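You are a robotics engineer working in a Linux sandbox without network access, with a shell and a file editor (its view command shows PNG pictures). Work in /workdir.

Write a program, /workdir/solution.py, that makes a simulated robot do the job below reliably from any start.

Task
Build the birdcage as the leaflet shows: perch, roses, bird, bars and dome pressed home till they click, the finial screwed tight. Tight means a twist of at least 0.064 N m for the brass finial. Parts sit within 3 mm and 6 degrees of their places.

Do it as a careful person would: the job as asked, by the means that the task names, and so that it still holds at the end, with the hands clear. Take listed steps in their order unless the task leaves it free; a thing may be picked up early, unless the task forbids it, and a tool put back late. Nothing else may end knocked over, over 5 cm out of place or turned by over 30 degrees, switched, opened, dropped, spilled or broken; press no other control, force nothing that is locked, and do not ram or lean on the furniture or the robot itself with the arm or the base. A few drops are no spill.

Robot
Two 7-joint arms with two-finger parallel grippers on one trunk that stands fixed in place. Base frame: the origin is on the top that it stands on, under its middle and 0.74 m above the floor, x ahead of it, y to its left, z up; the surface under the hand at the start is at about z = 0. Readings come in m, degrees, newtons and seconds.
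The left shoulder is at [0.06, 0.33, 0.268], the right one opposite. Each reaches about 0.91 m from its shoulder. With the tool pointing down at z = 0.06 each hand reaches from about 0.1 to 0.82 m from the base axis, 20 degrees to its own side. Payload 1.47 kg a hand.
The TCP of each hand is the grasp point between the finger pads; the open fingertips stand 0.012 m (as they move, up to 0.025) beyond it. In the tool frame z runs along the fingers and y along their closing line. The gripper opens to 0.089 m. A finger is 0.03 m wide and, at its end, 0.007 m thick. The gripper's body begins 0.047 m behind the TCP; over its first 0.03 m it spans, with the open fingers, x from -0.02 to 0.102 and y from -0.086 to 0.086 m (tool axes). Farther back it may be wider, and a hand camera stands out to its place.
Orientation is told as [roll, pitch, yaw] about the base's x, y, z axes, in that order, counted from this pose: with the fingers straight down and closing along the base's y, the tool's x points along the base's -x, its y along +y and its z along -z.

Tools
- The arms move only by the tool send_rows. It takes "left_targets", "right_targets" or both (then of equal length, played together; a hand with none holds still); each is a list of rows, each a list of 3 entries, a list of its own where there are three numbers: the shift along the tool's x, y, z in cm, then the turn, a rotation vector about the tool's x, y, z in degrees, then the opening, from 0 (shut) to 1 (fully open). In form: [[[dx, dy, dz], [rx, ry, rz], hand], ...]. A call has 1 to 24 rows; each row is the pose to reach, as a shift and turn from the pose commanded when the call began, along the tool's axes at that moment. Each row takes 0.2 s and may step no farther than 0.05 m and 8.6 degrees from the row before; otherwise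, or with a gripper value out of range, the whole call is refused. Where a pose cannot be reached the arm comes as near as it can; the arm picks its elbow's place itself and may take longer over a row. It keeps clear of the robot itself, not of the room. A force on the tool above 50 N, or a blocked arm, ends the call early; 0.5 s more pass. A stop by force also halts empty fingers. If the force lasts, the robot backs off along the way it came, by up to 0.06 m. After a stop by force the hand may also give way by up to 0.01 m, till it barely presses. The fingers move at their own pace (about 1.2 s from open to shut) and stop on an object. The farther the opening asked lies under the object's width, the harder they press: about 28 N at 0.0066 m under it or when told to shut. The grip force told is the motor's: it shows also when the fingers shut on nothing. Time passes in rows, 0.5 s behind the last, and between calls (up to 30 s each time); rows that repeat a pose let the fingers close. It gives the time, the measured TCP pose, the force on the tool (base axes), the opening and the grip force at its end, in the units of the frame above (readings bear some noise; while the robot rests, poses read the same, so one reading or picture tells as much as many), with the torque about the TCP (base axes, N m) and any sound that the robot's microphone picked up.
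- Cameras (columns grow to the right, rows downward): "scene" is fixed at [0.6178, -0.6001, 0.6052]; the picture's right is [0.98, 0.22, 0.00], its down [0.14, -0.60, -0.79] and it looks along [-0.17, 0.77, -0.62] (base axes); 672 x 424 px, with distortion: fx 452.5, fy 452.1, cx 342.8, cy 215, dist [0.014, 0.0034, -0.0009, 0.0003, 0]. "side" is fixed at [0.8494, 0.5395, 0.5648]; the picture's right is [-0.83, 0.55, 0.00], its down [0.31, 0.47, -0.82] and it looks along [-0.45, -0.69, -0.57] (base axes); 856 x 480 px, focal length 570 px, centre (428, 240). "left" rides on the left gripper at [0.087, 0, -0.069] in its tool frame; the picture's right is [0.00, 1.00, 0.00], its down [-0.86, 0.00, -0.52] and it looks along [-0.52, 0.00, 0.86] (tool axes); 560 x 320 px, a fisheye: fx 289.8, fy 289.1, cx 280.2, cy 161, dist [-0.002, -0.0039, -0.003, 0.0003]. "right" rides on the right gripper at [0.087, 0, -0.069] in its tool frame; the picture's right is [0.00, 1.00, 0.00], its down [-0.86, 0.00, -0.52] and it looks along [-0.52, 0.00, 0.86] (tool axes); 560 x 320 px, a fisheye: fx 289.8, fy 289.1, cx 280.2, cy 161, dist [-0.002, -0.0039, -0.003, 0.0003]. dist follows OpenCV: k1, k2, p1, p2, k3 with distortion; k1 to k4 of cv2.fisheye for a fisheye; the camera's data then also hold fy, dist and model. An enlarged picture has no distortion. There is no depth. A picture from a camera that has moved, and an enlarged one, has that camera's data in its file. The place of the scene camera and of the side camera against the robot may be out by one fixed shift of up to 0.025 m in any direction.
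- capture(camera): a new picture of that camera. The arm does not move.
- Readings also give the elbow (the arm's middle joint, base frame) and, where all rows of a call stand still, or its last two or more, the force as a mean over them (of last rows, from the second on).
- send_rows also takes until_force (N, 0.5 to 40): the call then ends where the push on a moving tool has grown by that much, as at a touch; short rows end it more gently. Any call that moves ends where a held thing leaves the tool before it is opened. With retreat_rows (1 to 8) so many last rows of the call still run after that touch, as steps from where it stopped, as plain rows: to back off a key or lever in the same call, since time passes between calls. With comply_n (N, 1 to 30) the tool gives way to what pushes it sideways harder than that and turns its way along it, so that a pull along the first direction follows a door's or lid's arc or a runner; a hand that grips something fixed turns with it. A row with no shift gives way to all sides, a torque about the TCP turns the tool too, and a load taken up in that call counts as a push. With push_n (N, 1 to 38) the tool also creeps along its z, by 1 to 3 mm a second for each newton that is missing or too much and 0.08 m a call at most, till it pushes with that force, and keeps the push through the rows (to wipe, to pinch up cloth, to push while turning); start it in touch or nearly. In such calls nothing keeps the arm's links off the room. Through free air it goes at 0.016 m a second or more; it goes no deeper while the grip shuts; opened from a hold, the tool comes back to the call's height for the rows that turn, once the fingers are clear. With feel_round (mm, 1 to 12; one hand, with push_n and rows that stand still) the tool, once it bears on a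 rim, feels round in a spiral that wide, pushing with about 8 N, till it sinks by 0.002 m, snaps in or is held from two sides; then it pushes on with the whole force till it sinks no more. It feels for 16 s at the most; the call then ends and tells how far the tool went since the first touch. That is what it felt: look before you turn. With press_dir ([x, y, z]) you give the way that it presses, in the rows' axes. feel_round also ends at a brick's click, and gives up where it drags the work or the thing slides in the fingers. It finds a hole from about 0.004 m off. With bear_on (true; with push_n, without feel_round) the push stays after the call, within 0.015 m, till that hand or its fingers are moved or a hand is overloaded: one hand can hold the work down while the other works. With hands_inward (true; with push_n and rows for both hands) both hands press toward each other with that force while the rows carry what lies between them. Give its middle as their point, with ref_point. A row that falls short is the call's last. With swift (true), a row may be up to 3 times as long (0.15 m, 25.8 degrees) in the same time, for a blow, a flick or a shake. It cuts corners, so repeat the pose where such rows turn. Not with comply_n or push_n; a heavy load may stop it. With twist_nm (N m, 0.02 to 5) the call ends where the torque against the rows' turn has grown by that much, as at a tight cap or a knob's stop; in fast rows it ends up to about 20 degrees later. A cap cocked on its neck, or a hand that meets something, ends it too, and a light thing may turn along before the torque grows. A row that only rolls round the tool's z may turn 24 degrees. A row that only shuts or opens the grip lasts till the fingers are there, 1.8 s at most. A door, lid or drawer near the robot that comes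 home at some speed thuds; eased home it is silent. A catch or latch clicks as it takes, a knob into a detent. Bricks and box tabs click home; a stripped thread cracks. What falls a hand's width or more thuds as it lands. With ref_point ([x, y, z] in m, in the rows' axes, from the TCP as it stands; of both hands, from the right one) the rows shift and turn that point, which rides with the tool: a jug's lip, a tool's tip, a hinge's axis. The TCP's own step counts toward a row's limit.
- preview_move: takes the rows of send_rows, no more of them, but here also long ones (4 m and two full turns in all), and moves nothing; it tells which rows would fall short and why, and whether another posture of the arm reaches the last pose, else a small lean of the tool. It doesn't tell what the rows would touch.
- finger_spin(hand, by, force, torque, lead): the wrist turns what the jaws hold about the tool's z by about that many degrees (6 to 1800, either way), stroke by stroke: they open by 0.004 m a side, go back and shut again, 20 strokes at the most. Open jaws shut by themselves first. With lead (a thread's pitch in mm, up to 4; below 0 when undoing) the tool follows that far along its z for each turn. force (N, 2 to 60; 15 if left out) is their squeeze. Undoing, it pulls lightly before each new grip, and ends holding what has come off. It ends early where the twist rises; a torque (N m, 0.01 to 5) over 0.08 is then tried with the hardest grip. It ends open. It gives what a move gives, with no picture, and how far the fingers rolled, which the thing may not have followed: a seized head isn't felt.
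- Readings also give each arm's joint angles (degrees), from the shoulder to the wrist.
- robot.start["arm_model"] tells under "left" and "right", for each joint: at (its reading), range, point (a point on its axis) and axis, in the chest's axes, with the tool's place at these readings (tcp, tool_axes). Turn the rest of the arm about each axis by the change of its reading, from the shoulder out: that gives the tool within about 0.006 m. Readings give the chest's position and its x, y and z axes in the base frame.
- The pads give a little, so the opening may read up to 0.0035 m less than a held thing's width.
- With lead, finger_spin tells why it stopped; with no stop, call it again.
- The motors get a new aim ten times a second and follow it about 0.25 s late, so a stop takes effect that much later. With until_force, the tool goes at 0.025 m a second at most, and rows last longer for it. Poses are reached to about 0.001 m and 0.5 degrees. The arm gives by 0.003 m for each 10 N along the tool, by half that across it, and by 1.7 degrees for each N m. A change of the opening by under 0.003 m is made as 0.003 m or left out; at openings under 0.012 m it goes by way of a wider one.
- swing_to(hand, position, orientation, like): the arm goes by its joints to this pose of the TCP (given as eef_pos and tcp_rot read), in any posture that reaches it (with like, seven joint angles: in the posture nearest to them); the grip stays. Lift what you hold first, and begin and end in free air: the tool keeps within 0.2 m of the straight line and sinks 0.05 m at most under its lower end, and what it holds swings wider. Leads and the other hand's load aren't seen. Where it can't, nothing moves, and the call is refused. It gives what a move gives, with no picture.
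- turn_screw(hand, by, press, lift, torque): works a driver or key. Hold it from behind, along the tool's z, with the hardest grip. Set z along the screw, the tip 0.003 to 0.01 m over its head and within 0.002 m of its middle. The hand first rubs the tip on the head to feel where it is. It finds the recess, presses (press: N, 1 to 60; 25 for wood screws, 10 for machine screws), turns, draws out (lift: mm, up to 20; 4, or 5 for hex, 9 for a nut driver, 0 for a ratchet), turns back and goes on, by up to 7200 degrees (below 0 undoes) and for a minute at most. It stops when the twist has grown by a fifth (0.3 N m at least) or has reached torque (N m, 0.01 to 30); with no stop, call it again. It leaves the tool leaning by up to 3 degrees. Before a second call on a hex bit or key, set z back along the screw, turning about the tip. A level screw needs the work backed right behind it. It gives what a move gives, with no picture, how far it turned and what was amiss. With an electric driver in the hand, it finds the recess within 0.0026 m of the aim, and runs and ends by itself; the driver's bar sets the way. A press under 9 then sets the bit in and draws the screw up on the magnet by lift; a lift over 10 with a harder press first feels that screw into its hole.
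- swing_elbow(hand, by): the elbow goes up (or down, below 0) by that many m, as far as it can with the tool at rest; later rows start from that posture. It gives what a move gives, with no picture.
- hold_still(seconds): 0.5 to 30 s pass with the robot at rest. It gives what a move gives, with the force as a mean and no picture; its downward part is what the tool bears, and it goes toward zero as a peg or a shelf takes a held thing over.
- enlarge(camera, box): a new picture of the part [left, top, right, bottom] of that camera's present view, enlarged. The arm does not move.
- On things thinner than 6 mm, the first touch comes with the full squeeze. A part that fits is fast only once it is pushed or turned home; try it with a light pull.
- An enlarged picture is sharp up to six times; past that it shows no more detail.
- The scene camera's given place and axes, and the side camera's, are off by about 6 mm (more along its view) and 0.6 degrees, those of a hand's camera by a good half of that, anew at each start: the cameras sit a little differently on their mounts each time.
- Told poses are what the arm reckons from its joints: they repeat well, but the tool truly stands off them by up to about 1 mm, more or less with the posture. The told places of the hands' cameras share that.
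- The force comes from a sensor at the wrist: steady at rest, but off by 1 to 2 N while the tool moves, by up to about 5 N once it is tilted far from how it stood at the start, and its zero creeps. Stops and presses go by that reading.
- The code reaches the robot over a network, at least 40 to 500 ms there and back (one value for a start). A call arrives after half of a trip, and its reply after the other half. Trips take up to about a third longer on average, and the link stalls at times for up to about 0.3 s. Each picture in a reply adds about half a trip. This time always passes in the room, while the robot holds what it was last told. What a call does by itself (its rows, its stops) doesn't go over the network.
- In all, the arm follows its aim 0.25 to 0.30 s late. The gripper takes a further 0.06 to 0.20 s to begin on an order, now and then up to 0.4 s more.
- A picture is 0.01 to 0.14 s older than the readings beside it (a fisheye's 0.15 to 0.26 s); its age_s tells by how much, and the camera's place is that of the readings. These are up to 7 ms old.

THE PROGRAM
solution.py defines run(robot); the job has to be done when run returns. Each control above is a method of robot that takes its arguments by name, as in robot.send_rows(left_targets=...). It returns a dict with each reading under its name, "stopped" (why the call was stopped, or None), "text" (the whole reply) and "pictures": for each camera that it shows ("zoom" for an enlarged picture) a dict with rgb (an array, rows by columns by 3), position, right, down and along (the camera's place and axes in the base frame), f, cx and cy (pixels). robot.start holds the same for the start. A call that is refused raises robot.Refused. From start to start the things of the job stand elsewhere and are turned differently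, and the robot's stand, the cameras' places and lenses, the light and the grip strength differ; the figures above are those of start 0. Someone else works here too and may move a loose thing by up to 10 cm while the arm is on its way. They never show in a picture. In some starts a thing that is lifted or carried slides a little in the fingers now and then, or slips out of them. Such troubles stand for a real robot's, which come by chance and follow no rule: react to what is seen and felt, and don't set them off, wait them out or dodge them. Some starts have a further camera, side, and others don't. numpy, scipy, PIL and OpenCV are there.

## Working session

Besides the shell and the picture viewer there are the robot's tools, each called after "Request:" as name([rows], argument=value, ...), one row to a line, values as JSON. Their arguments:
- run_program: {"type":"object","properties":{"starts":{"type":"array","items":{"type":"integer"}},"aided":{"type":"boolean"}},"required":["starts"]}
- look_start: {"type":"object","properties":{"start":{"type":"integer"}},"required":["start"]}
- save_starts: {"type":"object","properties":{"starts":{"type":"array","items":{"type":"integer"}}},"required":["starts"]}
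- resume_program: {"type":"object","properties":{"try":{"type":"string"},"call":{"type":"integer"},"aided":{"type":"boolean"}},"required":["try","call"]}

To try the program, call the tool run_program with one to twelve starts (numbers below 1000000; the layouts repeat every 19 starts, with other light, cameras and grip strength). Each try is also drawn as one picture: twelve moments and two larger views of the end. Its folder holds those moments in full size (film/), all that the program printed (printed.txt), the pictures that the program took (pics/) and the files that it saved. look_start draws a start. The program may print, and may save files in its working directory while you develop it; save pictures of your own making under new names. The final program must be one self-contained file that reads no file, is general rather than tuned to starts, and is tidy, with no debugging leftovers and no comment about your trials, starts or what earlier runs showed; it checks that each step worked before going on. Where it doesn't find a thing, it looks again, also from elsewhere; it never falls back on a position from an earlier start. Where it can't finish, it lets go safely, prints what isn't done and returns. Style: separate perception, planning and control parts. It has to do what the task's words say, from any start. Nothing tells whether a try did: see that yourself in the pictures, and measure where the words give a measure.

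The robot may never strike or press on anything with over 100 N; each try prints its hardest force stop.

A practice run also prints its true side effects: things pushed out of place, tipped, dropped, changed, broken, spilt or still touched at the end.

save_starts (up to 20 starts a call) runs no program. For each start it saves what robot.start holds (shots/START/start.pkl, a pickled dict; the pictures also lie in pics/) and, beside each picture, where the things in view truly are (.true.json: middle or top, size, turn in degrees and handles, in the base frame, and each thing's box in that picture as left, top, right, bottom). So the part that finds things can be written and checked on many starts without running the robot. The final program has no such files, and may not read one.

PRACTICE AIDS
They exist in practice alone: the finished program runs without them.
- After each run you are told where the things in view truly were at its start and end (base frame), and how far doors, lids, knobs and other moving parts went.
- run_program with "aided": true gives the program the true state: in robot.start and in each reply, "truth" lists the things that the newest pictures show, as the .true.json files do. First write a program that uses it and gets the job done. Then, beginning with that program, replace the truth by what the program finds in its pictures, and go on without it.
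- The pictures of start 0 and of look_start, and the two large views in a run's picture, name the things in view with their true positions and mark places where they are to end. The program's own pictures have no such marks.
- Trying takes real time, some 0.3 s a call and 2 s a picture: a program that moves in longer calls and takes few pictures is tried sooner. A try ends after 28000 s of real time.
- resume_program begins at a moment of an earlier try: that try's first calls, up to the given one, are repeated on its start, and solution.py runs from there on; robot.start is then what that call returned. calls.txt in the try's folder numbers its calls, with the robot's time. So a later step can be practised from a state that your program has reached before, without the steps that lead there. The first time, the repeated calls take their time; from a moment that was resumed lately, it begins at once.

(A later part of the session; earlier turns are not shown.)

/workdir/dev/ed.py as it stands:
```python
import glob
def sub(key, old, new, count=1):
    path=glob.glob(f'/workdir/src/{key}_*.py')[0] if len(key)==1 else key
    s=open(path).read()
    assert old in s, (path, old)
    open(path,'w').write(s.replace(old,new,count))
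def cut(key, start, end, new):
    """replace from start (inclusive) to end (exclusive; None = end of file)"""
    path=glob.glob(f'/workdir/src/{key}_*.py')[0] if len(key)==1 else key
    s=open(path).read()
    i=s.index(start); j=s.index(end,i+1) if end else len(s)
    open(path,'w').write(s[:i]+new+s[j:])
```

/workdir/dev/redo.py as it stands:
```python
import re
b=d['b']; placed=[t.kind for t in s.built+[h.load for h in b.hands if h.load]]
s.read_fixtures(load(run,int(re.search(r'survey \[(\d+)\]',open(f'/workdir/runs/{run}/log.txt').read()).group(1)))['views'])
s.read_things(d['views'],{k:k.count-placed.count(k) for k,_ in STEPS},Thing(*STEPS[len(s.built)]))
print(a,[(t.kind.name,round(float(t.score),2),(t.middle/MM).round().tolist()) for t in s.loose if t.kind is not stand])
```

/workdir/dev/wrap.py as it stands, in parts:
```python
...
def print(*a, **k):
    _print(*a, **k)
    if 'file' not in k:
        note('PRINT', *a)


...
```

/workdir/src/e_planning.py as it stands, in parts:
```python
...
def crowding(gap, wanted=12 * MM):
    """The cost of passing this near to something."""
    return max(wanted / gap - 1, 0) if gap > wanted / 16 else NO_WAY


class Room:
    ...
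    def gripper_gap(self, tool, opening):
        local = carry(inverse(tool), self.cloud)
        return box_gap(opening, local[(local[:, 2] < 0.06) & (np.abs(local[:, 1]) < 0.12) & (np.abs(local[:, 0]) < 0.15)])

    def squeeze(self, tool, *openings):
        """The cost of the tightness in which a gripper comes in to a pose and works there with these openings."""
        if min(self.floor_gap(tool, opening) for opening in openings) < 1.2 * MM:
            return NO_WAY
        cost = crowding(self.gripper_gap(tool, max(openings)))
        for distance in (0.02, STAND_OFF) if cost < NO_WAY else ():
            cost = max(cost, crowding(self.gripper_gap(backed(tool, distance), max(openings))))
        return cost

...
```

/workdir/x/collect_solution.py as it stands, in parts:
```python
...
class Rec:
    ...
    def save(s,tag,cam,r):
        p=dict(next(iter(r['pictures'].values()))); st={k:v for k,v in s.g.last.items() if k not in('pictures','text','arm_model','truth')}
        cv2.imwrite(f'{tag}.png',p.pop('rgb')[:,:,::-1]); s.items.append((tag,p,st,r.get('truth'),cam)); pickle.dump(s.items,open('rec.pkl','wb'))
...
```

```bash
cd /workdir; ls runs/031_start87 | head -30; grep -n -A32 'survey \[003\]' runs/031_start87/log.txt | grep -i 'dome\|bird\|ring' ; for n in 008 014 024 034 049 052; do echo $n; grep -A45 "survey \[$n\]" runs/031_start87/log.txt | grep -i '^ *dome'; done; tail -30 runs/031_start87/printed.txt | cut -c1-250
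```

```text
calls.txt
film
film.png
log.txt
n001.pkl
n001_calibrate.jpg
n002.pkl
n002_calibrate.jpg
n003.pkl
n003_survey.jpg
n004.pkl
n004_inspect.jpg
n005.pkl
n005_inspect.jpg
n006.pkl
n006_inspect.jpg
n007.pkl
n007_inspect.jpg
n008.pkl
n008_survey.jpg
n009.pkl
n009_inspect.jpg
n010.pkl
n010_inspect.jpg
n011.pkl
n011_inspect.jpg
n012.pkl
n012_inspect.jpg
n013.pkl
n013_handover.jpg
23-        ring 0.57 [ 475.8 -204.7   24.8] [-0.01 -0.01  1.  ]
24-        dome 0.74 [460.6 205.1  50.6] [ 0. -0.  1.]
25-        bird 0.65 [541.3 189.8  23.6] [ 0.93 -0.02 -0.36]
008
        dome 0.81 [461.  204.3  51.2] [-0.  0.  1.]
014
        dome 0.73 [460.3 204.6  51.3] [-0.  0.  1.]
024
        dome 0.73 [460.3 205.1  50.2] [ 0. -0.  1.]
034
        dome 0.82 [460.8 204.5  51.4] [-0.  0.  1.]
049
052
The right hand met something on its way in.
The perch slipped out of the fingers.
The perch was dropped on purpose.
The rose was dropped on purpose.
The rose was dropped on purpose.
The bird was dropped on purpose.
The left hand met something on its way in.
The left hand met something on its way in.
built 4 time 1209 cpu 183
```

```bash
cd /workdir; grep -A36 "survey \[049\]" runs/031_start87/log.txt | cut -c1-120; sed -n '/^ *59[0-9]/,/^ *660/p' runs/031_start87/log.txt | grep -v '^        ' | cut -c1-220 | head -50; python3 -c "
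from PIL import Image
im=Image.open('runs/031_start87/film.png'); print(im.size); im.thumbnail((1400,1400)); im.save('v/a.png')"
```

```text
 657 1021.3   166 survey [049]
        plinth 0.78 [379.2   0.9  19.5] [-0.  0.  1.]
        perch 0.00 [379.2   0.9  43.5] [-0.  0.  1.]
        rose 0.00 [399.2 -20.1  30. ] [-0.  0.  1.]
        rose 0.00 [399.1  21.9  30. ] [-0.  0.  1.]
        ring 0.59 [ 475.  -204.5   24.6] [-0.02 -0.01  1.  ]
        bird 0.69 [474.5 118.   23.5] [-0.94  0.02 -0.35]
        finial 0.61 [547.3 259.3  24.7] [-0. -0.  1.]
        bar 0.83 [345.1 169.9  74.9] [ 0. -0.  1.]
        bar 0.82 [345.2 215.1  74.5] [0. 0. 1.]
        bar 0.78 [ 345.4 -214.7   74.9] [-0. -0.  1.]
        bar 0.77 [345.1 124.8  75.3] [ 0. -0.  1.]
        bar 0.71 [ 345.6 -259.8   74.6] [ 0. -0.  1.]
        bar 0.70 [ 345.8 -125.1   75. ] [ 0. -0.  1.]
        bar 0.69 [345.3 260.3  74.7] [ 0. -0.  1.]
        bar 0.67 [ 345.9 -170.5   74.5] [-0.  0.  1.]
        stand 0.57 [525.1 -85.5  18. ] [-0. -0.  1.]
        stand 0.47 [ 346.3 -170.5   18. ] [-0. -0.  1.]
        stand 0.46 [526.   55.3  18. ] [-0.  0.  1.]
        stand 0.44 [524.9 117.7  18. ] [-0. -0.  1.]
        stand 0.43 [525.5 -14.9  18. ] [0. 0. 1.]
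        stand 0.43 [345.2 170.2  18. ] [-0.  0.  1.]
        stand 0.42 [345.7 260.   18. ] [-0.  0.  1.]
        stand 0.42 [345.5 124.9  18. ] [-0.  0.  1.]
        stand 0.41 [345.7 215.   18. ] [-0.  0.  1.]
        stand 0.41 [ 346.1 -261.1   18. ] [-0.  0.  1.]
        stand 0.39 [ 345.4 -125.5   18.1] [-0. -0.  1.]
        stand 0.39 [ 346.2 -215.3   18. ] [-0. -0.  1.]
 657 1021.3   166 step 3 surveyed
 658 1032.8   167 route right [ 0.3853 -0.1485  0.2704] [ 0.42 -0.42  0.3 ] [ 0.42 -0.42  0.3 ] [ 37. -29. -41. 125. -19
 659 1034.4   167 route left [0.42 0.42 0.3 ] [0.4745 0.118  0.1443] [0.4745 0.118  0.1443] [  51.    6.  -24.  125.    
 662 1038.3   168 inspect bird True 0.4712 [0.4741 0.1185 0.0237] [-0.957   0.0237 -0.289 ] [050]
 662 1038.3   168 pick left 95 False [0.4953 0.1124 0.0517] [ 0.2896  0.1303 -0.9482] 0.0158
 663 1040.8   168 route left [0.4745 0.118  0.1443] [0.4823 0.1066 0.0944] [0.4823 0.1066 0.0944] [ 52.   9. -21. 135. -
 666 1046.9   168 inspect bird True 0.4712 [0.4745 0.1183 0.0236] [-0.9544  0.0225 -0.2977] [051]
 668 1050.9   168     send_rows stopped in row 10 (left hand): the force on the tool changed by as much as was asked; th
 668 1050.9   168 reach touched 8.671 [-0.4 -1.4 -0.8]
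 590  932.9   152 step 3
 591  935.9   153 route left [0.3995 0.0204 0.1103] [0.5408 0.1895 0.1445] [0.5408 0.1895 0.1445] [  44.   13.  -30.  117.    8.   52. -140.]
 594  942.3   153 inspect bird True 0.6504 [0.5406 0.1888 0.0236] [ 0.9338 -0.01   -0.3576] [046]
 594  942.3   154 pick left 12 False [0.5202 0.1877 0.0504] [-0.3573 -0.0731 -0.9311] 0.0158
 595  944.5   154 route left [0.5408 0.1895 0.1445] [0.5363 0.1909 0.0923] [0.5363 0.1909 0.0923] [ 54.  42. -54.  97.  38.  82. -11.]
 598  949.0   154 inspect bird True 0.6504 [0.5414 0.1894 0.0235] [ 0.9408 -0.0077 -0.3388] [047]
 602  955.6   154 grasp 0 0.0039 25.2 [0.1 0.9 0.8]
 604  959.2   154 route left [0.5357 0.1915 0.0921] [0.46   0.0245 0.17  ] [0.46   0.0245 0.17  ] [  60.    4.  -35.  132.   68.   47. -116.]
 605  962.4   154 route right [ 0.42 -0.42  0.3 ] [ 0.463  -0.0559  0.2258] [ 0.463  -0.0559  0.2258] [ 56.  -5. -36. 132.  55.  50. -17.]
 610  967.2   155 handover 0.8773864 [ 0.21 -0.05  2.3  -0.19 -0.52  0.03] [048]
 614  973.8   155 grasp 0 0.0207 28.4 [-0.3 -0.2  0.3]
 616  977.0   155 route left [0.46   0.0705 0.2159] [0.42 0.42 0.3 ] [0.42 0.42 0.3 ] [ 37. -29. -41. 125. -19.  79. -56.]
 618  981.4   155 route right [ 0.463  -0.026   0.1923] [0.47   0.064  0.1244] [0.47   0.064  0.1244] [  53.   18.  -15.  117.   43.   36. -133.]
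 619  984.8   155 route left [0.42 0.42 0.3 ] [0.4695 0.1508 0.1691] [0.4695 0.1508 0.1691] [ 54.  -4. -43. 136.  43.  49.  72.]
 620  988.2   155 route right [0.47   0.064  0.1244] [0.47   0.064  0.1244] [0.47   0.064  0.1244] [  53.   18.  -15.  117.   43.   36. -133.]
 622  989.4   155 route right [0.47   0.064  0.1244] [0.47   0.064  0.1244] [0.47   0.064  0.1244] [ 53.  18. -15. 117.  43.  36. -33.]
 623  992.5   155 DROP bird [0.4696 0.0728 0.1045] [-0.0047  0.4228 -0.9062]
 624  994.1   155 PRINT The bird was dropped on purpose.
 624  994.1   155 step 3
 624  994.1   156 route right [0.47   0.064  0.1244] [ 0.42 -0.42  0.3 ] [ 0.42 -0.42  0.3 ] [ 37. -29. -41. 125. -19.  79. -56.]
 625  996.3   156 route left [0.4695 0.1508 0.1691] [0.3805 0.4818 0.2676] [0.3805 0.4818 0.2676] [  41.  -34.  -69.  122.   -2.   84. -110.]
 630 1001.9   156 route left [0.3805 0.4818 0.2676] [0.3805 0.3018 0.2676] [0.3805 0.3018 0.2676] [ 39. -41. -45. 141.   4.  70. -89.]
 635 1004.9   156 route left [0.3805 0.3018 0.2676] [0.3805 0.1518 0.2676] [0.3805 0.1518 0.2676] [ 50. -35. -32. 144.  14.  55. -76.]
 641 1009.9   156 route left [0.3805 0.1518 0.2676] [0.42 0.42 0.3 ] [0.42 0.42 0.3 ] [ 37. -29. -41. 125. -19.  79. -56.]
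 642 1011.6   157 route right [ 0.42 -0.42  0.3 ] [ 0.3853 -0.4785  0.2704] [ 0.3853 -0.4785  0.2704] [  42.  -33.  -69.  121.   -1.   84. -110.]
 647 1014.7   157 route right [ 0.3853 -0.4785  0.2704] [ 0.3853 -0.2985  0.2704] [ 0.3853 -0.2985  0.2704] [ 40. -40. -45. 140.   5.  70. -90.]
 652 1017.7   157 route right [ 0.3853 -0.2985  0.2704] [ 0.3853 -0.1485  0.2704] [ 0.3853 -0.1485  0.2704] [ 50. -34. -32. 143.  15.  55. -77.]
 657 1021.3   166 survey [049]
 657 1021.3   166 step 3 surveyed
 658 1032.8   167 route right [ 0.3853 -0.1485  0.2704] [ 0.42 -0.42  0.3 ] [ 0.42 -0.42  0.3 ] [ 37. -29. -41. 125. -19.  79. -56.]
 659 1034.4   167 route left [0.42 0.42 0.3 ] [0.4745 0.118  0.1443] [0.4745 0.118  0.1443] [  51.    6.  -24.  125.    3.   49. -155.]
 662 1038.3   168 inspect bird True 0.4712 [0.4741 0.1185 0.0237] [-0.957   0.0237 -0.289 ] [050]
 662 1038.3   168 pick left 95 False [0.4953 0.1124 0.0517] [ 0.2896  0.1303 -0.9482] 0.0158
 663 1040.8   168 route left [0.4745 0.118  0.1443] [0.4823 0.1066 0.0944] [0.4823 0.1066 0.0944] [ 52.   9. -21. 135. -26.  29.  54.]
 666 1046.9   168 inspect bird True 0.4712 [0.4745 0.1183 0.0236] [-0.9544  0.0225 -0.2977] [051]
 668 1050.9   168     send_rows stopped in row 10 (left hand): the force on the tool changed by as much as was asked; the commanded pose now lies on the row's line, as far along as the tool got [] 
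 668 1050.9   168 reach touched 8.671 [-0.4 -1.4 -0.8]
 668 1050.9   168 PRINT The left hand met something on its way in.
 669 1053.3   168 step 3
 670 1055.2   169 route left [0.4794 0.1037 0.1023] [0.4305 0.4418 0.2676] [0.4305 0.4418 0.2676] [  45.  -21.  -70.  120.   10.   80. -113.]
 675 1060.5   169 route left [0.4305 0.4418 0.2676] [0.4305 0.2618 0.2676] [0.4305 0.2618 0.2676] [ 44. -28. -44. 134.  14.  65. -93.]
 680 1063.7   169 route left [0.4305 0.2618 0.2676] [0.4305 0.1118 0.2676] [0.4305 0.1118 0.2676] [ 52. -20. -31. 134.  23.  53. -81.]
 685 1066.7   169 route left [0.4305 0.1118 0.2676] [0.42 0.42 0.3 ] [0.42 0.42 0.3 ] [ 37. -29. -41. 125. -19.  79. -56.]
 686 1069.1   169 route right [ 0.42 -0.42  0.3 ] [ 0.4353 -0.4385  0.2704] [ 0.4353 -0.4385  0.2704] [  46.  -19.  -70.  119.   11.   80. -114.]
 691 1073.0   170 route right [ 0.4353 -0.4385  0.2704] [ 0.4353 -0.2585  0.2704] [ 0.4353 -0.2585  0.2704] [ 44. -26. -44. 133.  15.  65. -93.]
 696 1076.0   170 route right [ 0.4353 -0.2585  0.2704] [ 0.4353 -0.1085  0.2704] [ 0.4353 -0.1085  0.2704] [ 52. -19. -31. 133.  25.  54. -82.]
 701 1079.0   176 survey [052]
 701 1079.0   176 step 3 surveyed
 702 1086.4   176 route right [ 0.4353 -0.1085  0.2704] [ 0.42 -0.42  0.3 ] [ 0.42 -0.42  0.3 ] [ 37. -29. -41. 125. -19.  79. -56.]
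 703 1088.2   176 route left [0.42 0.42 0.3 ] [0.4747 0.1184 0.1441] [0.4747 0.1184 0.1441] [ 51.   6. -24. 125.   3.  49. -65.]
(1280, 1000)
```

View /workdir/v/a.png

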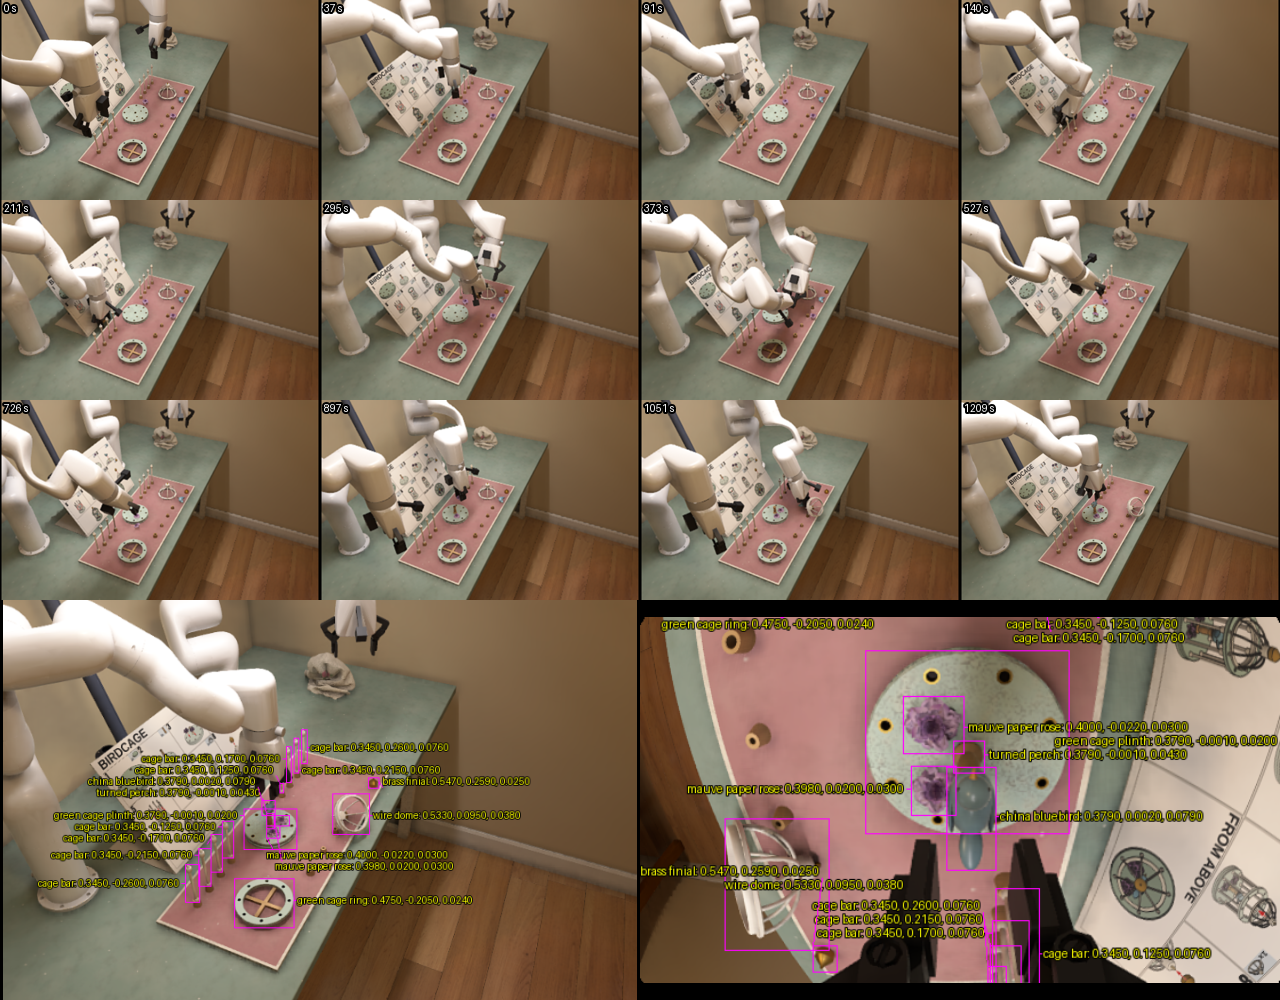

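```bash
cd /workdir; ls runs/031_start87/pics | tail -75 | grep png | tr '\n' ' '; sed -n '/^ *59[0-9]\b/,+32p' runs/031_start87/calls.txt | cut -c1-260 | head -40
```

```text
699_zoom.png 702_right.png 703_zoom.png 704_zoom.png 707_right.png 708_zoom.png 709_zoom.png 714_zoom.png 718_zoom.png 726_left.png 727_zoom.png 728_zoom.png 731_left.png 732_zoom.png 733_zoom.png 736_left.png 737_zoom.png 738_zoom.png 742_right.png 743_zoom.png 744_zoom.png 747_right.png 748_zoom.png 749_zoom.png 752_right.png 753_zoom.png 754_zoom.png 759_zoom.png 764_zoom.png 774_zoom.png 779_zoom.png 789_zoom.png 791_zoom.png 804_zoom.png 807_zoom.png 810_zoom.png 814_zoom.png 817_zoom.png 590 941.2 s swing_to
591 942.3 s hold_still
592 942.4 s enlarge
593 944.5 s send_rows
594 948.0 s swing_to
595 949.0 s hold_still
596 949.1 s enlarge
597 950.2 s send_rows
598 952.8 s send_rows
599 954.2 s send_rows
600 955.6 s send_rows
601 957.3 s send_rows
602 959.2 s send_rows
603 962.4 s swing_to
604 964.8 s swing_to
605 965.9 s hold_still
606 966.0 s enlarge
607 967.2 s hold_still
608 967.3 s enlarge
609 968.3 s send_rows
610 971.0 s send_rows
611 972.4 s send_rows
612 973.8 s send_rows
613 975.0 s send_rows
614 977.0 s send_rows
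615 979.4 s swing_to
616 981.4 s send_rows
617 984.8 s swing_to
618 988.2 s swing_to
619 989.4 s hold_still
620 989.5 s enlarge
621 992.5 s swing_to
622 994.1 s send_rows
```

```bash
cd /workdir; python3 -c "
from PIL import Image
ims=[Image.open(f'runs/031_start87/n{n}.jpg') for n in ('046_inspect','047_inspect','048_handover')]
for i in ims: print(i.size)
W=Image.new('RGB',(1400,900))
x=0;y=0
for i in ims:
    i.thumbnail((1400,440))
    if x+i.size[0]>1400: x=0;y+=450
    W.paste(i,(x,y)); x+=i.size[0]
W.save('v/a.png')"
```

```text
(560, 560)
(1120, 560)
(1120, 560)
```

View /workdir/v/a.png

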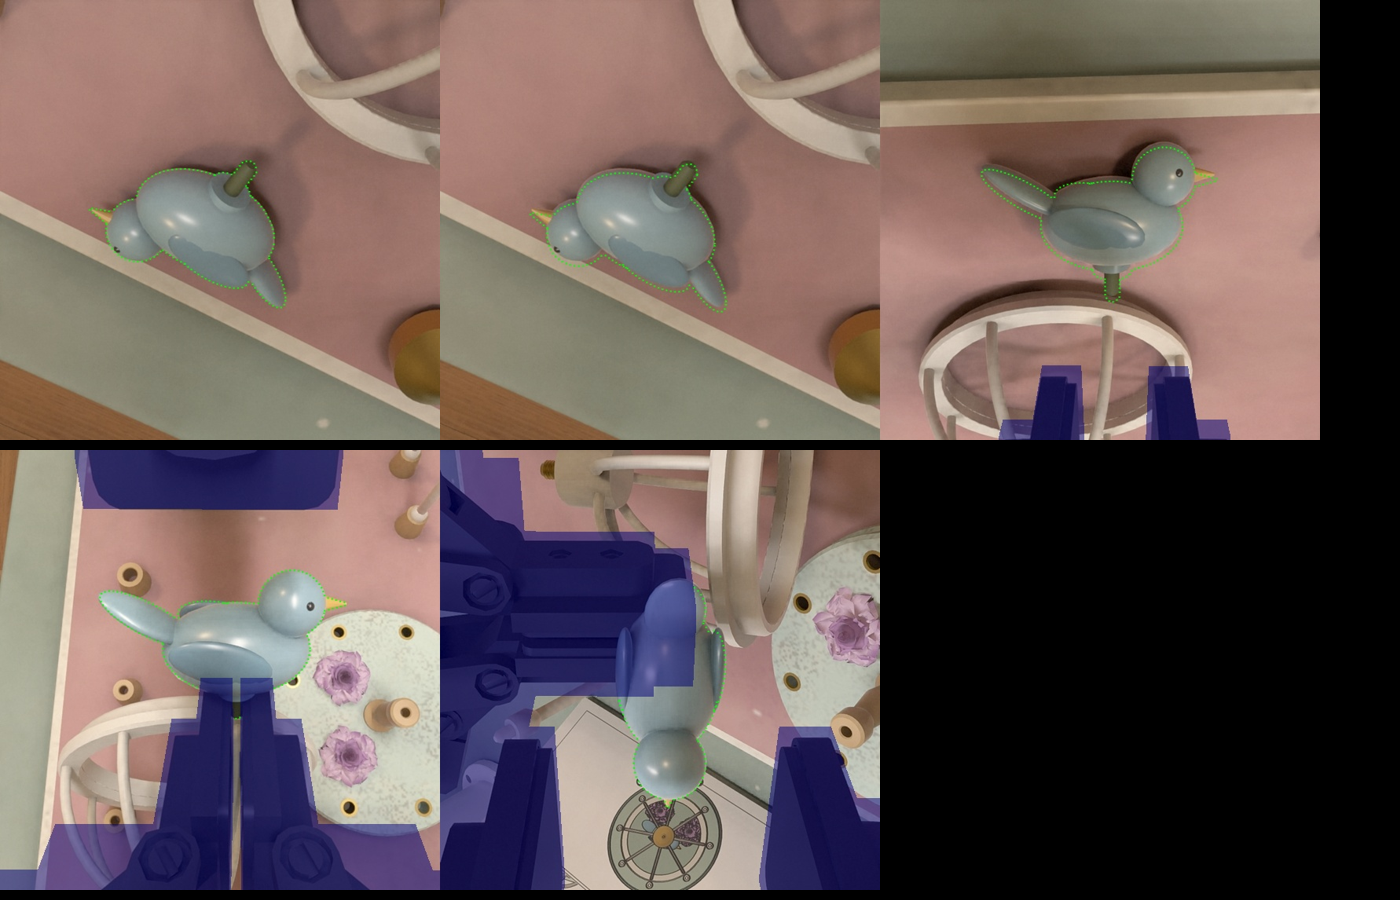

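```bash
cd /workdir; PYTHONPATH=dev python3 - <<'E'
from ed import *
sub('e',"        cost = crowding(self.gripper_gap(tool, max(openings)))\n","        cost = crowding(min(self.gripper_gap(tool, opening) for opening in openings))\n")
E
./B 031_start89 | cut -c1-150 | tail -75
```

```text
190 grasp 0.0258 0.03 10.2 [-0.2 0. 0.1]
200 DROP rose [0.4649 0.074 0.1838] [ 0.0039 0.422 -0.9066]
234 survey [017]
239 inspect rose True 0.7684 [0.3938 0.1111 0.0205] [-0.65 0. 0.76] [018]
243 inspect rose True 0.7684 [0.3936 0.1107 0.0207] [-0.65 0. 0.76] [019]
243 pick left True False [0.3955 0.1107 0.0408] [-0.2588 0. -0.9659] 0.043
247 inspect rose True 0.7684 [0.3933 0.1106 0.0219] [-0.65 0. 0.76] [020]
251 grasp 0.033 0.0332 1.1 [-0.3 -0.4 0.1]
252 grasp 0.0286 0.0328 13.2 [-0.5 -0.2 0.1]
262 PRINT The right hand has no room.
294 survey [021]
299 inspect rose True 0.8104 [0.5195 0.2799 0.0205] [-0.6444 0.0848 0.76 ] [022]
302 inspect rose True 0.8104 [0.5197 0.2802 0.0202] [-0.65 0. 0.76] [023]
302 pick right 6 True [0.5125 0.2802 0.0425] [ 0.65 0. -0.76] 0.0437
308 inspect rose True 0.8104 [0.5195 0.2798 0.0203] [-0.6444 0.0848 0.76 ] [024]
312 grasp 0.0297 0.03 0.2 [-0.6 -0.7 0.5]
313 grasp 0.0254 0.0248 0.4 [-0.7 -0.6 0.7]
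314 grasp 0.0202 0.02 0 [-0.5 -0.6 0.3]
315 PRINT The fingers did not close on the rose.
322 inspect rose True 0.8224 [0.5254 0.2803 0.0205] [-0.6444 0.0848 0.76 ] [025]
325 inspect rose True 0.8224 [0.5254 0.2806 0.0204] [-0.65 0. 0.76] [026]
325 pick right 4 True [0.5167 0.2806 0.0413] [ 0.65 0. -0.76] 0.0437
331 inspect rose True 0.8224 [0.5254 0.2805 0.0204] [-0.65 0. 0.76] [027]
335 grasp 0.0297 0.0324 5.8 [-0.7 -0.8 0.4]
336 grasp 0.02665 0.032 14.6 [-0.7 -0.7 0.3]
352 gauge rose 0.96247286 [-0.02 -0.13 0.19 1.66 -2.17 0.06] [-0.0014 0.0003 0.0104 0.0001 -0. -0. ] [028]
360 sight 0.9804238 [ 0.42 -1.24 0.27 -0.04 -0.09 2.99] [029]
362 peck [0. 0. 0.] 5.936 [-0.2 -0.3 0.2] [-0.35 0.46 3.08]
374 pressed False [-0.33 0.54 1.16]
386 tamped True [ 0.0832 -0.1382 -0.0591]
392 inspect bird True 0.3809 [ 0.5477 -0.0299 0.0235] [-0.2262 -0.9107 -0.3457] [030]
392 pick right 36 False [ 0.5512 -0.0094 0.05 ] [ 0.017 0.3512 -0.9362] 0.0118
397 inspect bird True 0.3809 [ 0.5473 -0.0299 0.0235] [-0.2226 -0.9125 -0.3432] [031]
401 grasp 0 0.004 25.5 [-0.3 0. 0. ]
409 handover 0.82126534 [-0.55 0.81 0.64 -1.04 5.98 0.1 ] [032]
413 grasp 0 0.0216 27.8 [-0.8 0.1 -0.3]
427 gauge bird 0.9593264 [ 0.82 -1.18 -0.34 5.89 -0.24 1.97] [ 0.0101 -0.0104 0.0229 0. 0. -0. ] [033]
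429 DROP bird [ 0.3944 -0.0041 0.1227] [ 0.0033 -0.4218 -0.9067]
463 survey [034]
468 inspect bird False 0.2145 [ 0.4117 -0.0021 0.0532] [0.0007 0.0002 1. ] [035]
468 PRINT The bird is not where it was seen.
499 survey [036]
504 inspect bird False 0.331 [0.4151 0.0006 0.0529] [ 0.0008 -0.0003 1. ] [037]
504 PRINT The bird is not where it was seen.
535 survey [038]
539 inspect bird True 0.2018 [0.4052 0.0063 0.0405] [-0.0305 0.9156 -0.4009] [039]
539 pick right 61 False [ 0.4137 -0.0117 0.0702] [-0.2386 -0.3962 -0.8866] 0.0158
543 inspect bird True 0.2018 [0.406 0.0033 0.0423] [-0.0958 0.9342 -0.3438] [040]
547 grasp 0 0 20.6 [-0.1 0.1 -0.1]
548 PRINT The fingers did not close on the bird.
582 survey [041]
586 inspect bird False 0.2954 [0.4065 0.004 0.0424] [-0.0809 0.9344 -0.347 ] [042]
586 PRINT The bird is not where it was seen.
618 survey [043]
622 inspect bird True 0.1836 [0.4035 0.0089 0.0406] [ 0.1414 0.9029 -0.4059] [044]
622 pick right 13 False [ 0.4065 -0.0109 0.0681] [-0.2507 -0.364 -0.897 ] 0.0088
626 inspect bird False 0.1836 [0.4035 0.0089 0.0406] [ 0.1414 0.9029 -0.4059] [045]
626 PRINT The bird is not where it was seen.
659 survey [046]
663 inspect bird True 0.2231 [0.4037 0.0096 0.0406] [ 0.1606 0.9001 -0.405 ] [047]
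663 pick left 86 False [ 0.4122 -0.0109 0.0691] [-0.503 -0.2784 -0.8182] 0.0088
668 inspect bird False 0.2231 [0.4037 0.0096 0.0406] [ 0.1606 0.9001 -0.405 ] [048]
668 PRINT The bird is not where it was seen.
700 survey [049]
704 inspect bird True 0.367 [ 0.4072 -0.0019 0.0379] [-0.3854 0.891 0.2399] [050]
704 pick right True False [0.4014 0.0018 0.0551] [-0. -0.2588 -0.9659] 0.061
709 inspect bird False 0.367 [ 0.4072 -0.0019 0.0379] [-0.3854 0.891 0.2399] [051]
709 PRINT The bird is not where it was seen.
743 survey [052]
747 inspect bird True 0.3919 [ 0.4077 -0.0016 0.0378] [-0.373 0.8947 0.2458] [053]
747 pick right True False [0.4019 0.0037 0.0609] [ 0.1294 -0.483 -0.866 ] 0.061
752 inspect bird False 0.3919 [ 0.4077 -0.0016 0.0378] [-0.373 0.8947 0.2458] [054]
752 PRINT The bird is not where it was seen.
755 PRINT Not fitted: bird, bar, bar, bar, bar, bar, bar, bar, bar, ring, dome, finial.
755 PRINT built 3 time 1264 cpu 189
```

```bash
cd /workdir; python3 -c "
from PIL import Image
ims=[Image.open(f'runs/031_start89/n{n}.jpg') for n in ('035_inspect','040_inspect','051_inspect')]
W=Image.new('RGB',(1400,900))
x=0;y=0
for i in ims:
    i.thumbnail((1400,440))
    if x+i.size[0]>1400: x=0;y+=450
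    W.paste(i,(x,y)); x+=i.size[0]
W.save('v/a.png')"
```

```text
(no output)
```

View /workdir/v/a.png

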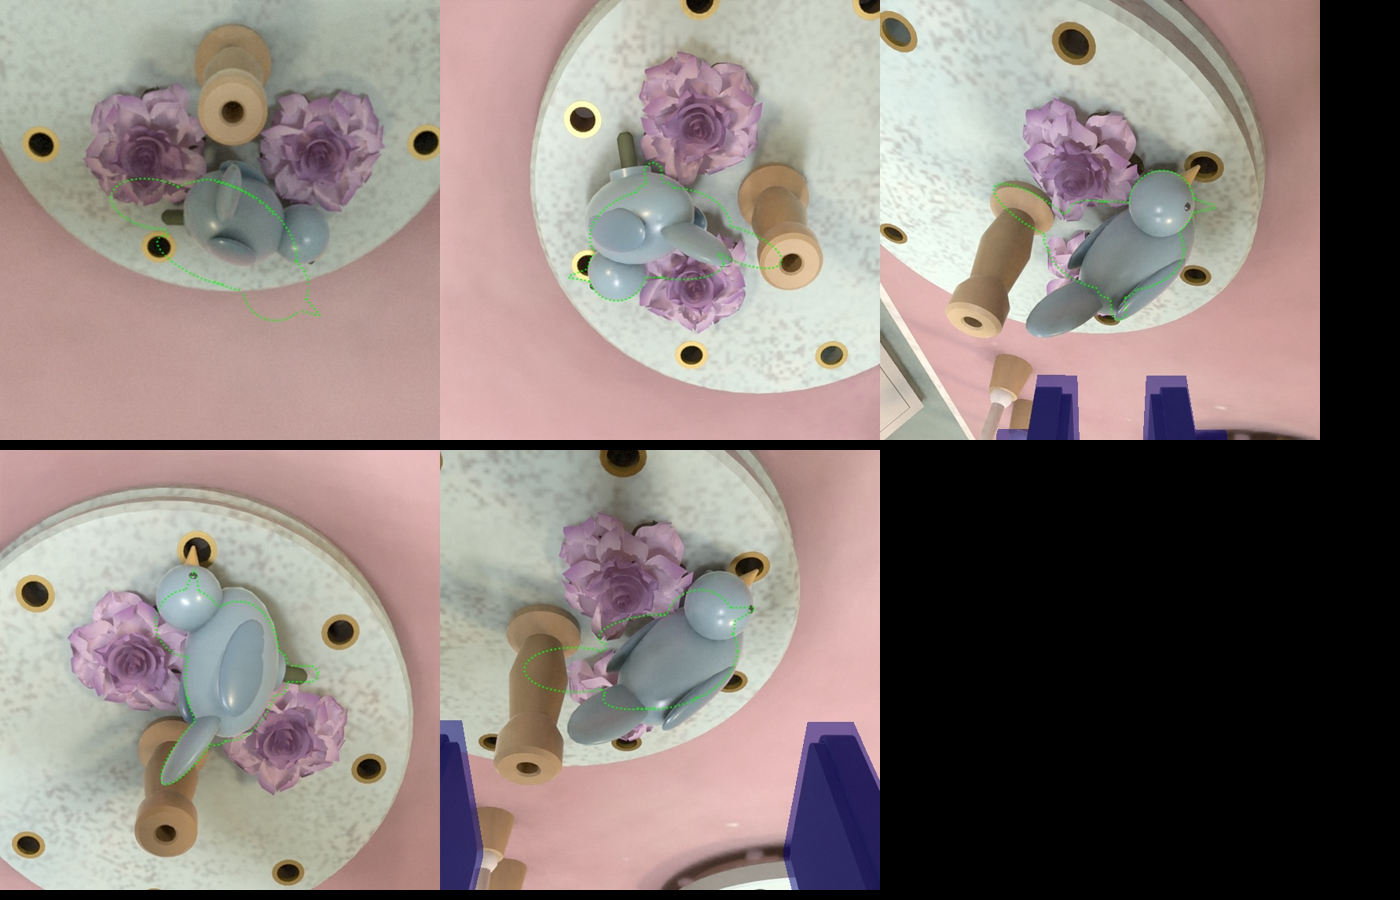

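```bash
cd /workdir; cat src/c_vision.py; cat dev/off.py; cat dev/t34.py; cat dev/t37.py
```

```text
# ======================================================================================================
# Perception, part 1: pictures, and fitting the outline of a shape to the edges in them
# ======================================================================================================

DIRECTIONS = 12       # edge directions told apart when searching
CLEAR_EDGE = 2.0      # change of colour per pixel from which on an edge counts in full
USUAL_BOARD_HUE = np.array([0.28, -0.01])
COLOURS = (           # log(red / green) and log(blue / green), less those of the pink board
    ('pink', 0, 0), ('pink', 0.09, -0.01), ('mint', -0.35, -0.08), ('mint', -0.33, -0.03), ('white', -0.22, -0.05),
    ('white', -0.13, -0.09), ('white', -0.275, -0.02), ('blue', -0.44, 0.09), ('mauve', -0.07, 0.22), ('mauve', 0.1, 0.14),
    ('mauve', 0.1, 0.35), ('green', -0.33, -0.52), ('wood', -0.07, -0.28), ('wood', 0.04, -0.38), ('brass', 0, -0.8))
PALE = 'white', 'mint'     # what an overexposed pixel may be


def hues(rgb):
    logs = np.log(cv2.GaussianBlur(rgb.astype(np.float32), (0, 0), 0.8) + 4)
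    return logs[..., ::2] - logs[..., 1:2]


def board_hue(rgb, expected):
    """The hue of the pink board in a picture, which stands for the cast of the camera and the light."""
    seen = hues(rgb)[::3, ::3].reshape(-1, 2)
    pinkish = np.all(np.abs(seen - expected - (0.03, -0.02)) < (0.17, 0.14), axis=1)
    return np.median(seen[pinkish], axis=0) if pinkish.mean() > 0.08 else expected


class Picture:
    """The colours and the edges of one picture, and the lens that took it."""

    def __init__(self, data, cast):
        lab = cv2.cvtColor(data['rgb'].astype(np.float32) / 255, cv2.COLOR_RGB2Lab)
        self.size = np.array(lab.shape[1::-1])
        self.focal = np.array([data['f'], data.get('fy', data['f'])])
        self.centre = np.array([data['cx'], data['cy']])
        self.fisheye = np.array(data['dist']) if data.get('model') == 'fisheye' else None
        self.smooth = cv2.GaussianBlur(lab * np.float32([1, 2, 2]), (0, 0), 0.9)
        red, blue = np.moveaxis(hues(data['rgb']) - np.float32(cast), 2, 0)
        self._colours = np.uint8(np.argmin([(red - colour[1]) ** 2 + (blue - colour[2]) ** 2 for colour in COLOURS], axis=0))
        self._overexposed = (data['rgb'][..., 1] > 248) & (self._colours != [colour[0] for colour in COLOURS].index('blue'))
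        self._edges = {}

    def coloured(self, names):
        return np.array([colour[0] in names.split() for colour in COLOURS])[self._colours] | self._overexposed & (names in PALE)

    def bent(self, angle):
        return angle * np.polyval(np.r_[self.fisheye[::-1], 1], angle ** 2)

    def project(self, points):
        if self.fisheye is None:
            flat = points[:, :2] / np.maximum(points[:, 2:], MM)
        else:
            across = np.maximum(np.hypot(points[:, 0], points[:, 1]), 1e-9)
            flat = points[:, :2] * (self.bent(np.minimum(np.arctan2(across, points[:, 2]), 1.4)) / across)[:, None]
        return flat * self.focal + self.centre

    def rays(self, pixels):
        flat = (pixels - self.centre) / self.focal
        if self.fisheye is not None:
            angle = seen = np.maximum(np.linalg.norm(flat, axis=1), 1e-9)
            for _ in range(4):
                angle = angle + seen - self.bent(angle)
            flat = flat * (np.tan(angle) / seen)[:, None]
        return np.column_stack([flat, np.ones(len(flat))])

    def contains(self, pixels, margin=2):
        return np.all((pixels >= margin) & (pixels < self.size - margin - 1), axis=-1)

    def edges(self, cell):
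        """For each direction, how clear (0 to 255) an edge across it lies in each cell of so many pixels."""
        if cell not in self._edges:
            dx, dy = (cv2.Sobel(self.smooth, -1, *order, scale=1 / 8) for order in ((1, 0), (0, 1)))
            xx, xy, yy = (cv2.blur((a * b).sum(2), (3, 3)) for a, b in ((dx, dx), (dx, dy), (dy, dy)))
            strength = np.sqrt(np.abs(xx + yy)) + 1e-6
            cosine, sine = (xx - yy) / strength ** 2, 2 * xy / strength ** 2
            maps = []
            for angle in np.arange(DIRECTIONS) * 2 * np.pi / DIRECTIONS:
                agrees = np.clip(3 * (cosine * np.float32(np.cos(angle)) + sine * np.float32(np.sin(angle))) - 1.6, 0, 1)
                clear = agrees * strength ** 2 / (strength ** 2 + CLEAR_EDGE ** 2)
                maps.append(np.uint8(255 * cv2.blur(clear, (cell | 1, cell | 1))[::cell, ::cell] + 0.5))
            self._edges[cell] = np.array(maps)
        return self._edges[cell]


@dataclass
class View:
    """A picture, the pose of its camera, and a mask of what stands in front of the things looked for."""
    picture: Picture
    camera: np.ndarray
    hidden: np.ndarray

    def project(self, points):
        return self.picture.project(carry(inverse(self.camera), np.atleast_2d(points)))

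    def pixel_size(self, point):
        return np.linalg.norm(point - self.camera[:3, 3]) / self.picture.focal[0]

    def shows(self, pixels):
        return self.picture.contains(pixels) & (looked_up(self.hidden, pixels) == 0)

    def ray(self, pixel):
        return unit(self.camera[:3, :3] @ self.picture.rays(pixel[None])[0])

    def relative_to(self, frame):
        return replace(self, camera=inverse(frame) @ self.camera)

    def silhouette(self, solids, place, depth=np.inf):
        mask = np.zeros(self.hidden.shape, np.uint8)
        for solid in solids:
            local = carry(inverse(self.camera) @ place, solid)
            local = local[(local[:, 2] > 5 * MM) & (np.linalg.norm(local, axis=1) < depth)]
            if len(local) > 2:
                hull = cv2.convexHull(np.clip(self.picture.project(local), -9000, 9000).astype(np.float32))
                cv2.fillConvexPoly(mask, np.round(hull * 16).astype(np.int32), 1, shift=4)
        return mask

    def behind(self, solids, place, margin=1.5 * MM, depth=np.inf):
        """This view, with these solids, as far as they are nearer than depth, added to what hides."""
        width = 2 * int(margin / self.pixel_size(place[:3, 3]) + 1.5) + 1
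        return replace(self, hidden=self.hidden | cv2.dilate(self.silhouette(solids, place, depth), np.ones((width, width))))


def looked_up(image, pixels):
    columns, rows = np.moveaxis(np.clip(np.round(pixels).astype(int), 0, np.array(image.shape[1::-1]) - 1), -1, 0)
    return image[rows, columns]


def sampled(image, pixels):
    return cv2.remap(image, pixels.astype(np.float32), None, cv2.INTER_LINEAR, borderMode=cv2.BORDER_REPLICATE)


def along_polygon(points, pixels, spacing):
    """Evenly spaced places on a closed polygon: their points in space, their pixels and their normals."""
    sides = np.roll(pixels, -1, 0) - pixels
    lengths = np.linalg.norm(sides, axis=1) + 1e-9
    ends = np.cumsum(lengths)
    places = np.arange(spacing / 2, ends[-1], spacing)
    side = np.searchsorted(ends, places)
    share = (1 - (ends[side] - places) / lengths[side])[:, None]
    return (points[side] + share * (np.roll(points, -1, 0) - points)[side], pixels[side] + share * sides[side],
            sides[side, ::-1] * (1, -1) / lengths[side, None])


def border(solids, local, view, spacing):
    """The curve round the silhouette of solids that have this pose in the camera's frame."""
    covered, borders = np.zeros(view.hidden.shape, np.uint8), []
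    for solid in solids:
        pixels = np.clip(view.picture.project(carry(local, solid)), -2000, 2000)
        hull = cv2.convexHull(pixels.astype(np.float32), returnPoints=False)[:, 0]
        cv2.fillConvexPoly(covered, np.round(pixels[hull] * 16).astype(np.int32), 1, shift=4)
        borders.append(along_polygon(solid[hull], pixels[hull], spacing))
    return chosen(joined(borders), lambda _, pixels, normals: looked_up(covered, pixels + 2 * normals) == 0)


def outline(shape, place, view):
    """The visible curves of a shape, each as points in its own frame, their pixels and their normals."""
    local = inverse(view.camera) @ place
    spacing = max(2.0, 0.5 * MM / view.pixel_size(carry(place, shape.middle)))
    curves = []
    for centre, radii in shape.rings:
        if inverse(local)[2, 3] > centre[2]:
            circles = [circle(radius, 0, 48 if radius < 20 * MM else 128) + centre for radius in radii]
            curves.append(joined([along_polygon(points, view.picture.project(carry(local, points)), spacing)
                                  for points in circles]))
    if not (curves and shape.known_by_rings):
        curves.append(border(shape.solids, local, view, spacing))
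    return [chosen(curve, lambda points, pixels, _: view.shows(pixels) & shape.outlined(points)) for curve in curves]


def joined(curves):
    return tuple(map(np.vstack, zip(*curves)))


def chosen(curve, test):
    keep = test(*curve)
    return tuple(column[keep] for column in curve)


def best_shift(view, pixels, normals, reach, pixel_size):
    """The shift in the picture, up to reach, that lays most of an outline on edges, and how much it lays."""
    cell = int(np.clip(0.6 * MM / pixel_size, 1, 4))
    maps = view.picture.edges(cell)
    every = max(1, len(pixels) // 200)
    steps = np.arange(-int(reach / pixel_size / cell + 1), int(reach / pixel_size / cell + 1) + 1)
    direction = np.round(np.arctan2(normals[::every, 1], normals[::every, 0]) / np.pi * DIRECTIONS).astype(int)
    cells = np.round(pixels[::every] / cell).astype(int)
    columns = np.clip(cells[:, 0, None, None] + steps[None, None, :], 0, maps.shape[2] - 1)
    rows = np.clip(cells[:, 1, None, None] + steps[None, :, None], 0, maps.shape[1] - 1)
    scores = maps[direction[:, None, None] % DIRECTIONS, rows, columns].mean(0) / 255
    row, column = np.unravel_index(np.argmax(scores), scores.shape)
    return steps[[column, row]] * cell, scores[row, column]


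def nearest_edges(view, pixels, normals, reach):
    """How far along each normal the clearest near edge lies (pixels), and how clear it is (0 to 1)."""
    steps = np.arange(-int(2 * reach) - 3, int(2 * reach) + 4) / 2
    across = pixels[:, None] + steps[:, None] * normals[:, None]
    sideways = (normals[:, ::-1] * (1, -1))[:, None]
    left, middle, right = (sampled(view.picture.smooth, across + side * sideways) for side in (-1.5, 0, 1.5))
    profile = (left + middle + right) / 3
    change = np.linalg.norm(profile[:, 2:] - profile[:, :-2], axis=2)
    askew = np.linalg.norm(left - right, axis=2)[:, 1:-1] / 3
    inner = change[:, 1:-1]
    peaks = (inner >= change[:, :-2]) & (inner > change[:, 2:])
    worth = np.maximum(inner - askew[:, 1:-1], 0) * peaks
    best = np.argmax(np.sqrt(worth) * np.exp(-0.5 * (steps[2:-2] / reach) ** 2), axis=1)
    index = np.arange(len(best))
    before, peak, after = (change[index, best + step] for step in range(3))
    offset = steps[2:-2][best] + np.clip(0.25 * (after - before) / np.maximum(2 * peak - before - after, 1e-6), -0.5, 0.5)
    worth = worth[index, best]
    return offset, worth ** 2 / (worth ** 2 + CLEAR_EDGE ** 2)


def spread(shift, tilt):
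    """How far a pose may be off: shifts in mm and turns in degrees, each one number or one per axis."""
    return np.r_[np.broadcast_to(shift, 3) * MM, np.radians(np.broadcast_to(tilt, 3))]


FIXED = spread(1e-3, 1e-3)


@dataclass
class Fit:
    place: np.ndarray
    score: float                  # the share of the visible outline that lies on edges
    camera_error: np.ndarray      # a correction that all the cameras share, in their own axes


def fit(shape, guess, views, leeway, reach=4 * MM, pivot=None, camera_leeway=FIXED):
    """The pose near the guess at which the shape's outline lies best on the edges of all the views."""
    pivot = carry(guess, shape.middle) if pivot is None else pivot
    scale = np.r_[leeway, camera_leeway]
    free = np.flatnonzero(scale > np.r_[FIXED, FIXED])
    state = np.zeros(12)

    def placed(state):
        values = state * scale
        return twisted(guess, values[:6], pivot), twisted(np.eye(4), values[6:], ORIGIN)

    def misses(state, matches):
        place, error = placed(state)
        return np.concatenate([
            ((view.picture.project(carry(inverse(view.camera @ error) @ place, points)) - pixels) * normals).sum(1) / noise
            for view, points, pixels, normals, _, noise in matches])

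    def matched(stage):
        place, error = placed(state)
        for view in views:
            seen, size = replace(view, camera=view.camera @ error), view.pixel_size(pivot)
            curves = outline(shape, place, seen)
            for points, pixels, normals in curves if stage == 'by curve' else [joined(curves)]:
                if len(points) < 10:
                    continue
                if stage in ('as a whole', 'by curve'):
                    shift, _ = best_shift(seen, pixels, normals, reach if stage == 'as a whole' else 2.5 * MM, size)
                    yield view, points, pixels + shift, normals, np.ones(len(points)), max(MM / size, 2)
                else:
                    width = max(stage / size, 1.5)
                    offsets, clear = nearest_edges(seen, pixels, normals, width)
                    yield view, points, pixels + offsets[:, None] * normals, normals, clear, width / 2

    for stage in ['as a whole', 'by curve' if shape.known_by_rings else 1.5 * MM, MM, 0.7 * MM, 0.5 * MM, 0.35 * MM]:
        matches = list(matched(stage))
        if not matches:
            return Fit(guess, 0.0, np.eye(4))
        clear = np.concatenate([match[4] for match in matches])
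        for step in range(3):
            miss = misses(state, matches)
            if step == 0:
                slopes = np.column_stack([misses(state + 1e-3 * np.eye(12)[i], matches) - miss for i in free]) / 1e-3
            weights = 0.2 * clear / (1 if step == 0 and isinstance(stage, str) else 1 + miss ** 2) ** 2
            state[free] -= np.linalg.solve(slopes.T @ (slopes * weights[:, None]) + np.eye(len(free)),
                                           slopes.T @ (weights * miss) + state[free])
    on_edges = clear * (np.abs(misses(state, matches)) < 2)
    place, error = placed(state)
    return Fit(place, on_edges.mean(), error)
"""offline: rebuild a Builder from a state or note dump"""
exec(open("/workdir/dev/lib.py").read())
STOP_AT=99; RESUME=None; _p=print
exec(open('/workdir/dev/wrap.py').read()); print=_p
class Fake:
    Refused=Exception
    def __init__(s,start): s.start=start
def builder(st):
    if isinstance(st,str): st=pickle.load(open(st if st[0]=='/' else '/workdir/runs/'+st,'rb'))
    st=st.get('state',st); b=Builder(Fake(st['start'])); from_state(b,st); return b
def load(run,n):
    d=pickle.load(open(f'/workdir/runs/{run}/n{n:03d}.pkl','rb')); vs=[]
    for v in d['views']:
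        rgb=cv2.imread(f"/workdir/runs/{run}/p{v['index']:03d}.png")[:,:,::-1].copy()
        vs.append(View(Picture(dict(v['data'],rgb=rgb),board_hue(rgb,v['cast'])),v['camera'],np.unpackbits(v['hidden'])[:v['shape'][0]*v['shape'][1]].reshape(v['shape'])))
    d['views']=vs; d['b']=builder(d['state']); return d
"""t34.py RUN:n .. : replay a survey's read_things and list the loose parts"""
exec(open("/workdir/dev/off.py").read())
import re
for a in sys.argv[1:]:
    run,n,*kinds=a.split(':'); d=load(run,int(n)); b=d['b']; s=b.scene
    placed=[t.kind for t in s.built+[h.load for h in b.hands if h.load]]
    s.read_fixtures(load(run,int(re.search(r'survey \[(\d+)\]',open(f'/workdir/runs/{run}/log.txt').read()).group(1)))['views']); t0=time.time()
    s.read_things(d['views'],{k:k.count-placed.count(k) for k,_ in STEPS},Thing(*STEPS[len(s.built)]))
    print(a,'stands',len(s.of_kind(stand)),np.round(s.leaflet[0],3),np.round(s.leaflet[1:],3),round(time.time()-t0))
    for t in s.loose:
        if t.kind.name in kinds or not kinds and t.kind is not stand: print('   ',t.kind.name,f'{t.score:.2f}',(t.middle/MM).round(1),t.place[:3,2].round(2))
"""t37.py RUN:n:x,y,z[:size] .. : crops of survey views round a point with the things found -> v/a.png"""
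exec(open("/workdir/dev/off.py").read())
rows=[]; S=330
for a in sys.argv[1:]:
    run,n,p,*sz=a.split(':'); d=load(run,int(n)); p=np.array(eval(p)); sz=float(sz[0]) if sz else 0.09; s=d['b'].scene
    if os.environ.get('RE'): exec(open('/workdir/dev/redo.py').read())
    vs=sharpest(d['views'],np.array([p,p+0.03,p-0.03])); vs.sort(key=lambda v:v.pixel_size(p)); ims=[]
    for v in vs[:2]:
        c=v.project(p)[0]; h=sz/v.pixel_size(p); 
        M=np.array([[S/2/h,0,S/2-c[0]*S/2/h],[0,S/2/h,S/2-c[1]*S/2/h]])
        ims+=[cv2.warpAffine(_overlay(v,[(t.kind.shape,t.place) for t in s.loose if t.kind is not stand]),M,(S,S))]
    ims+=[ims[0]*0]*(2-len(ims)); rows.append(np.hstack(ims))
rows+=[rows[0]*0]*(len(rows)%2)
cv2.imwrite('/workdir/v/a.png',np.vstack([np.hstack(rows[i:i+2]) for i in range(0,len(rows),2)]))
```

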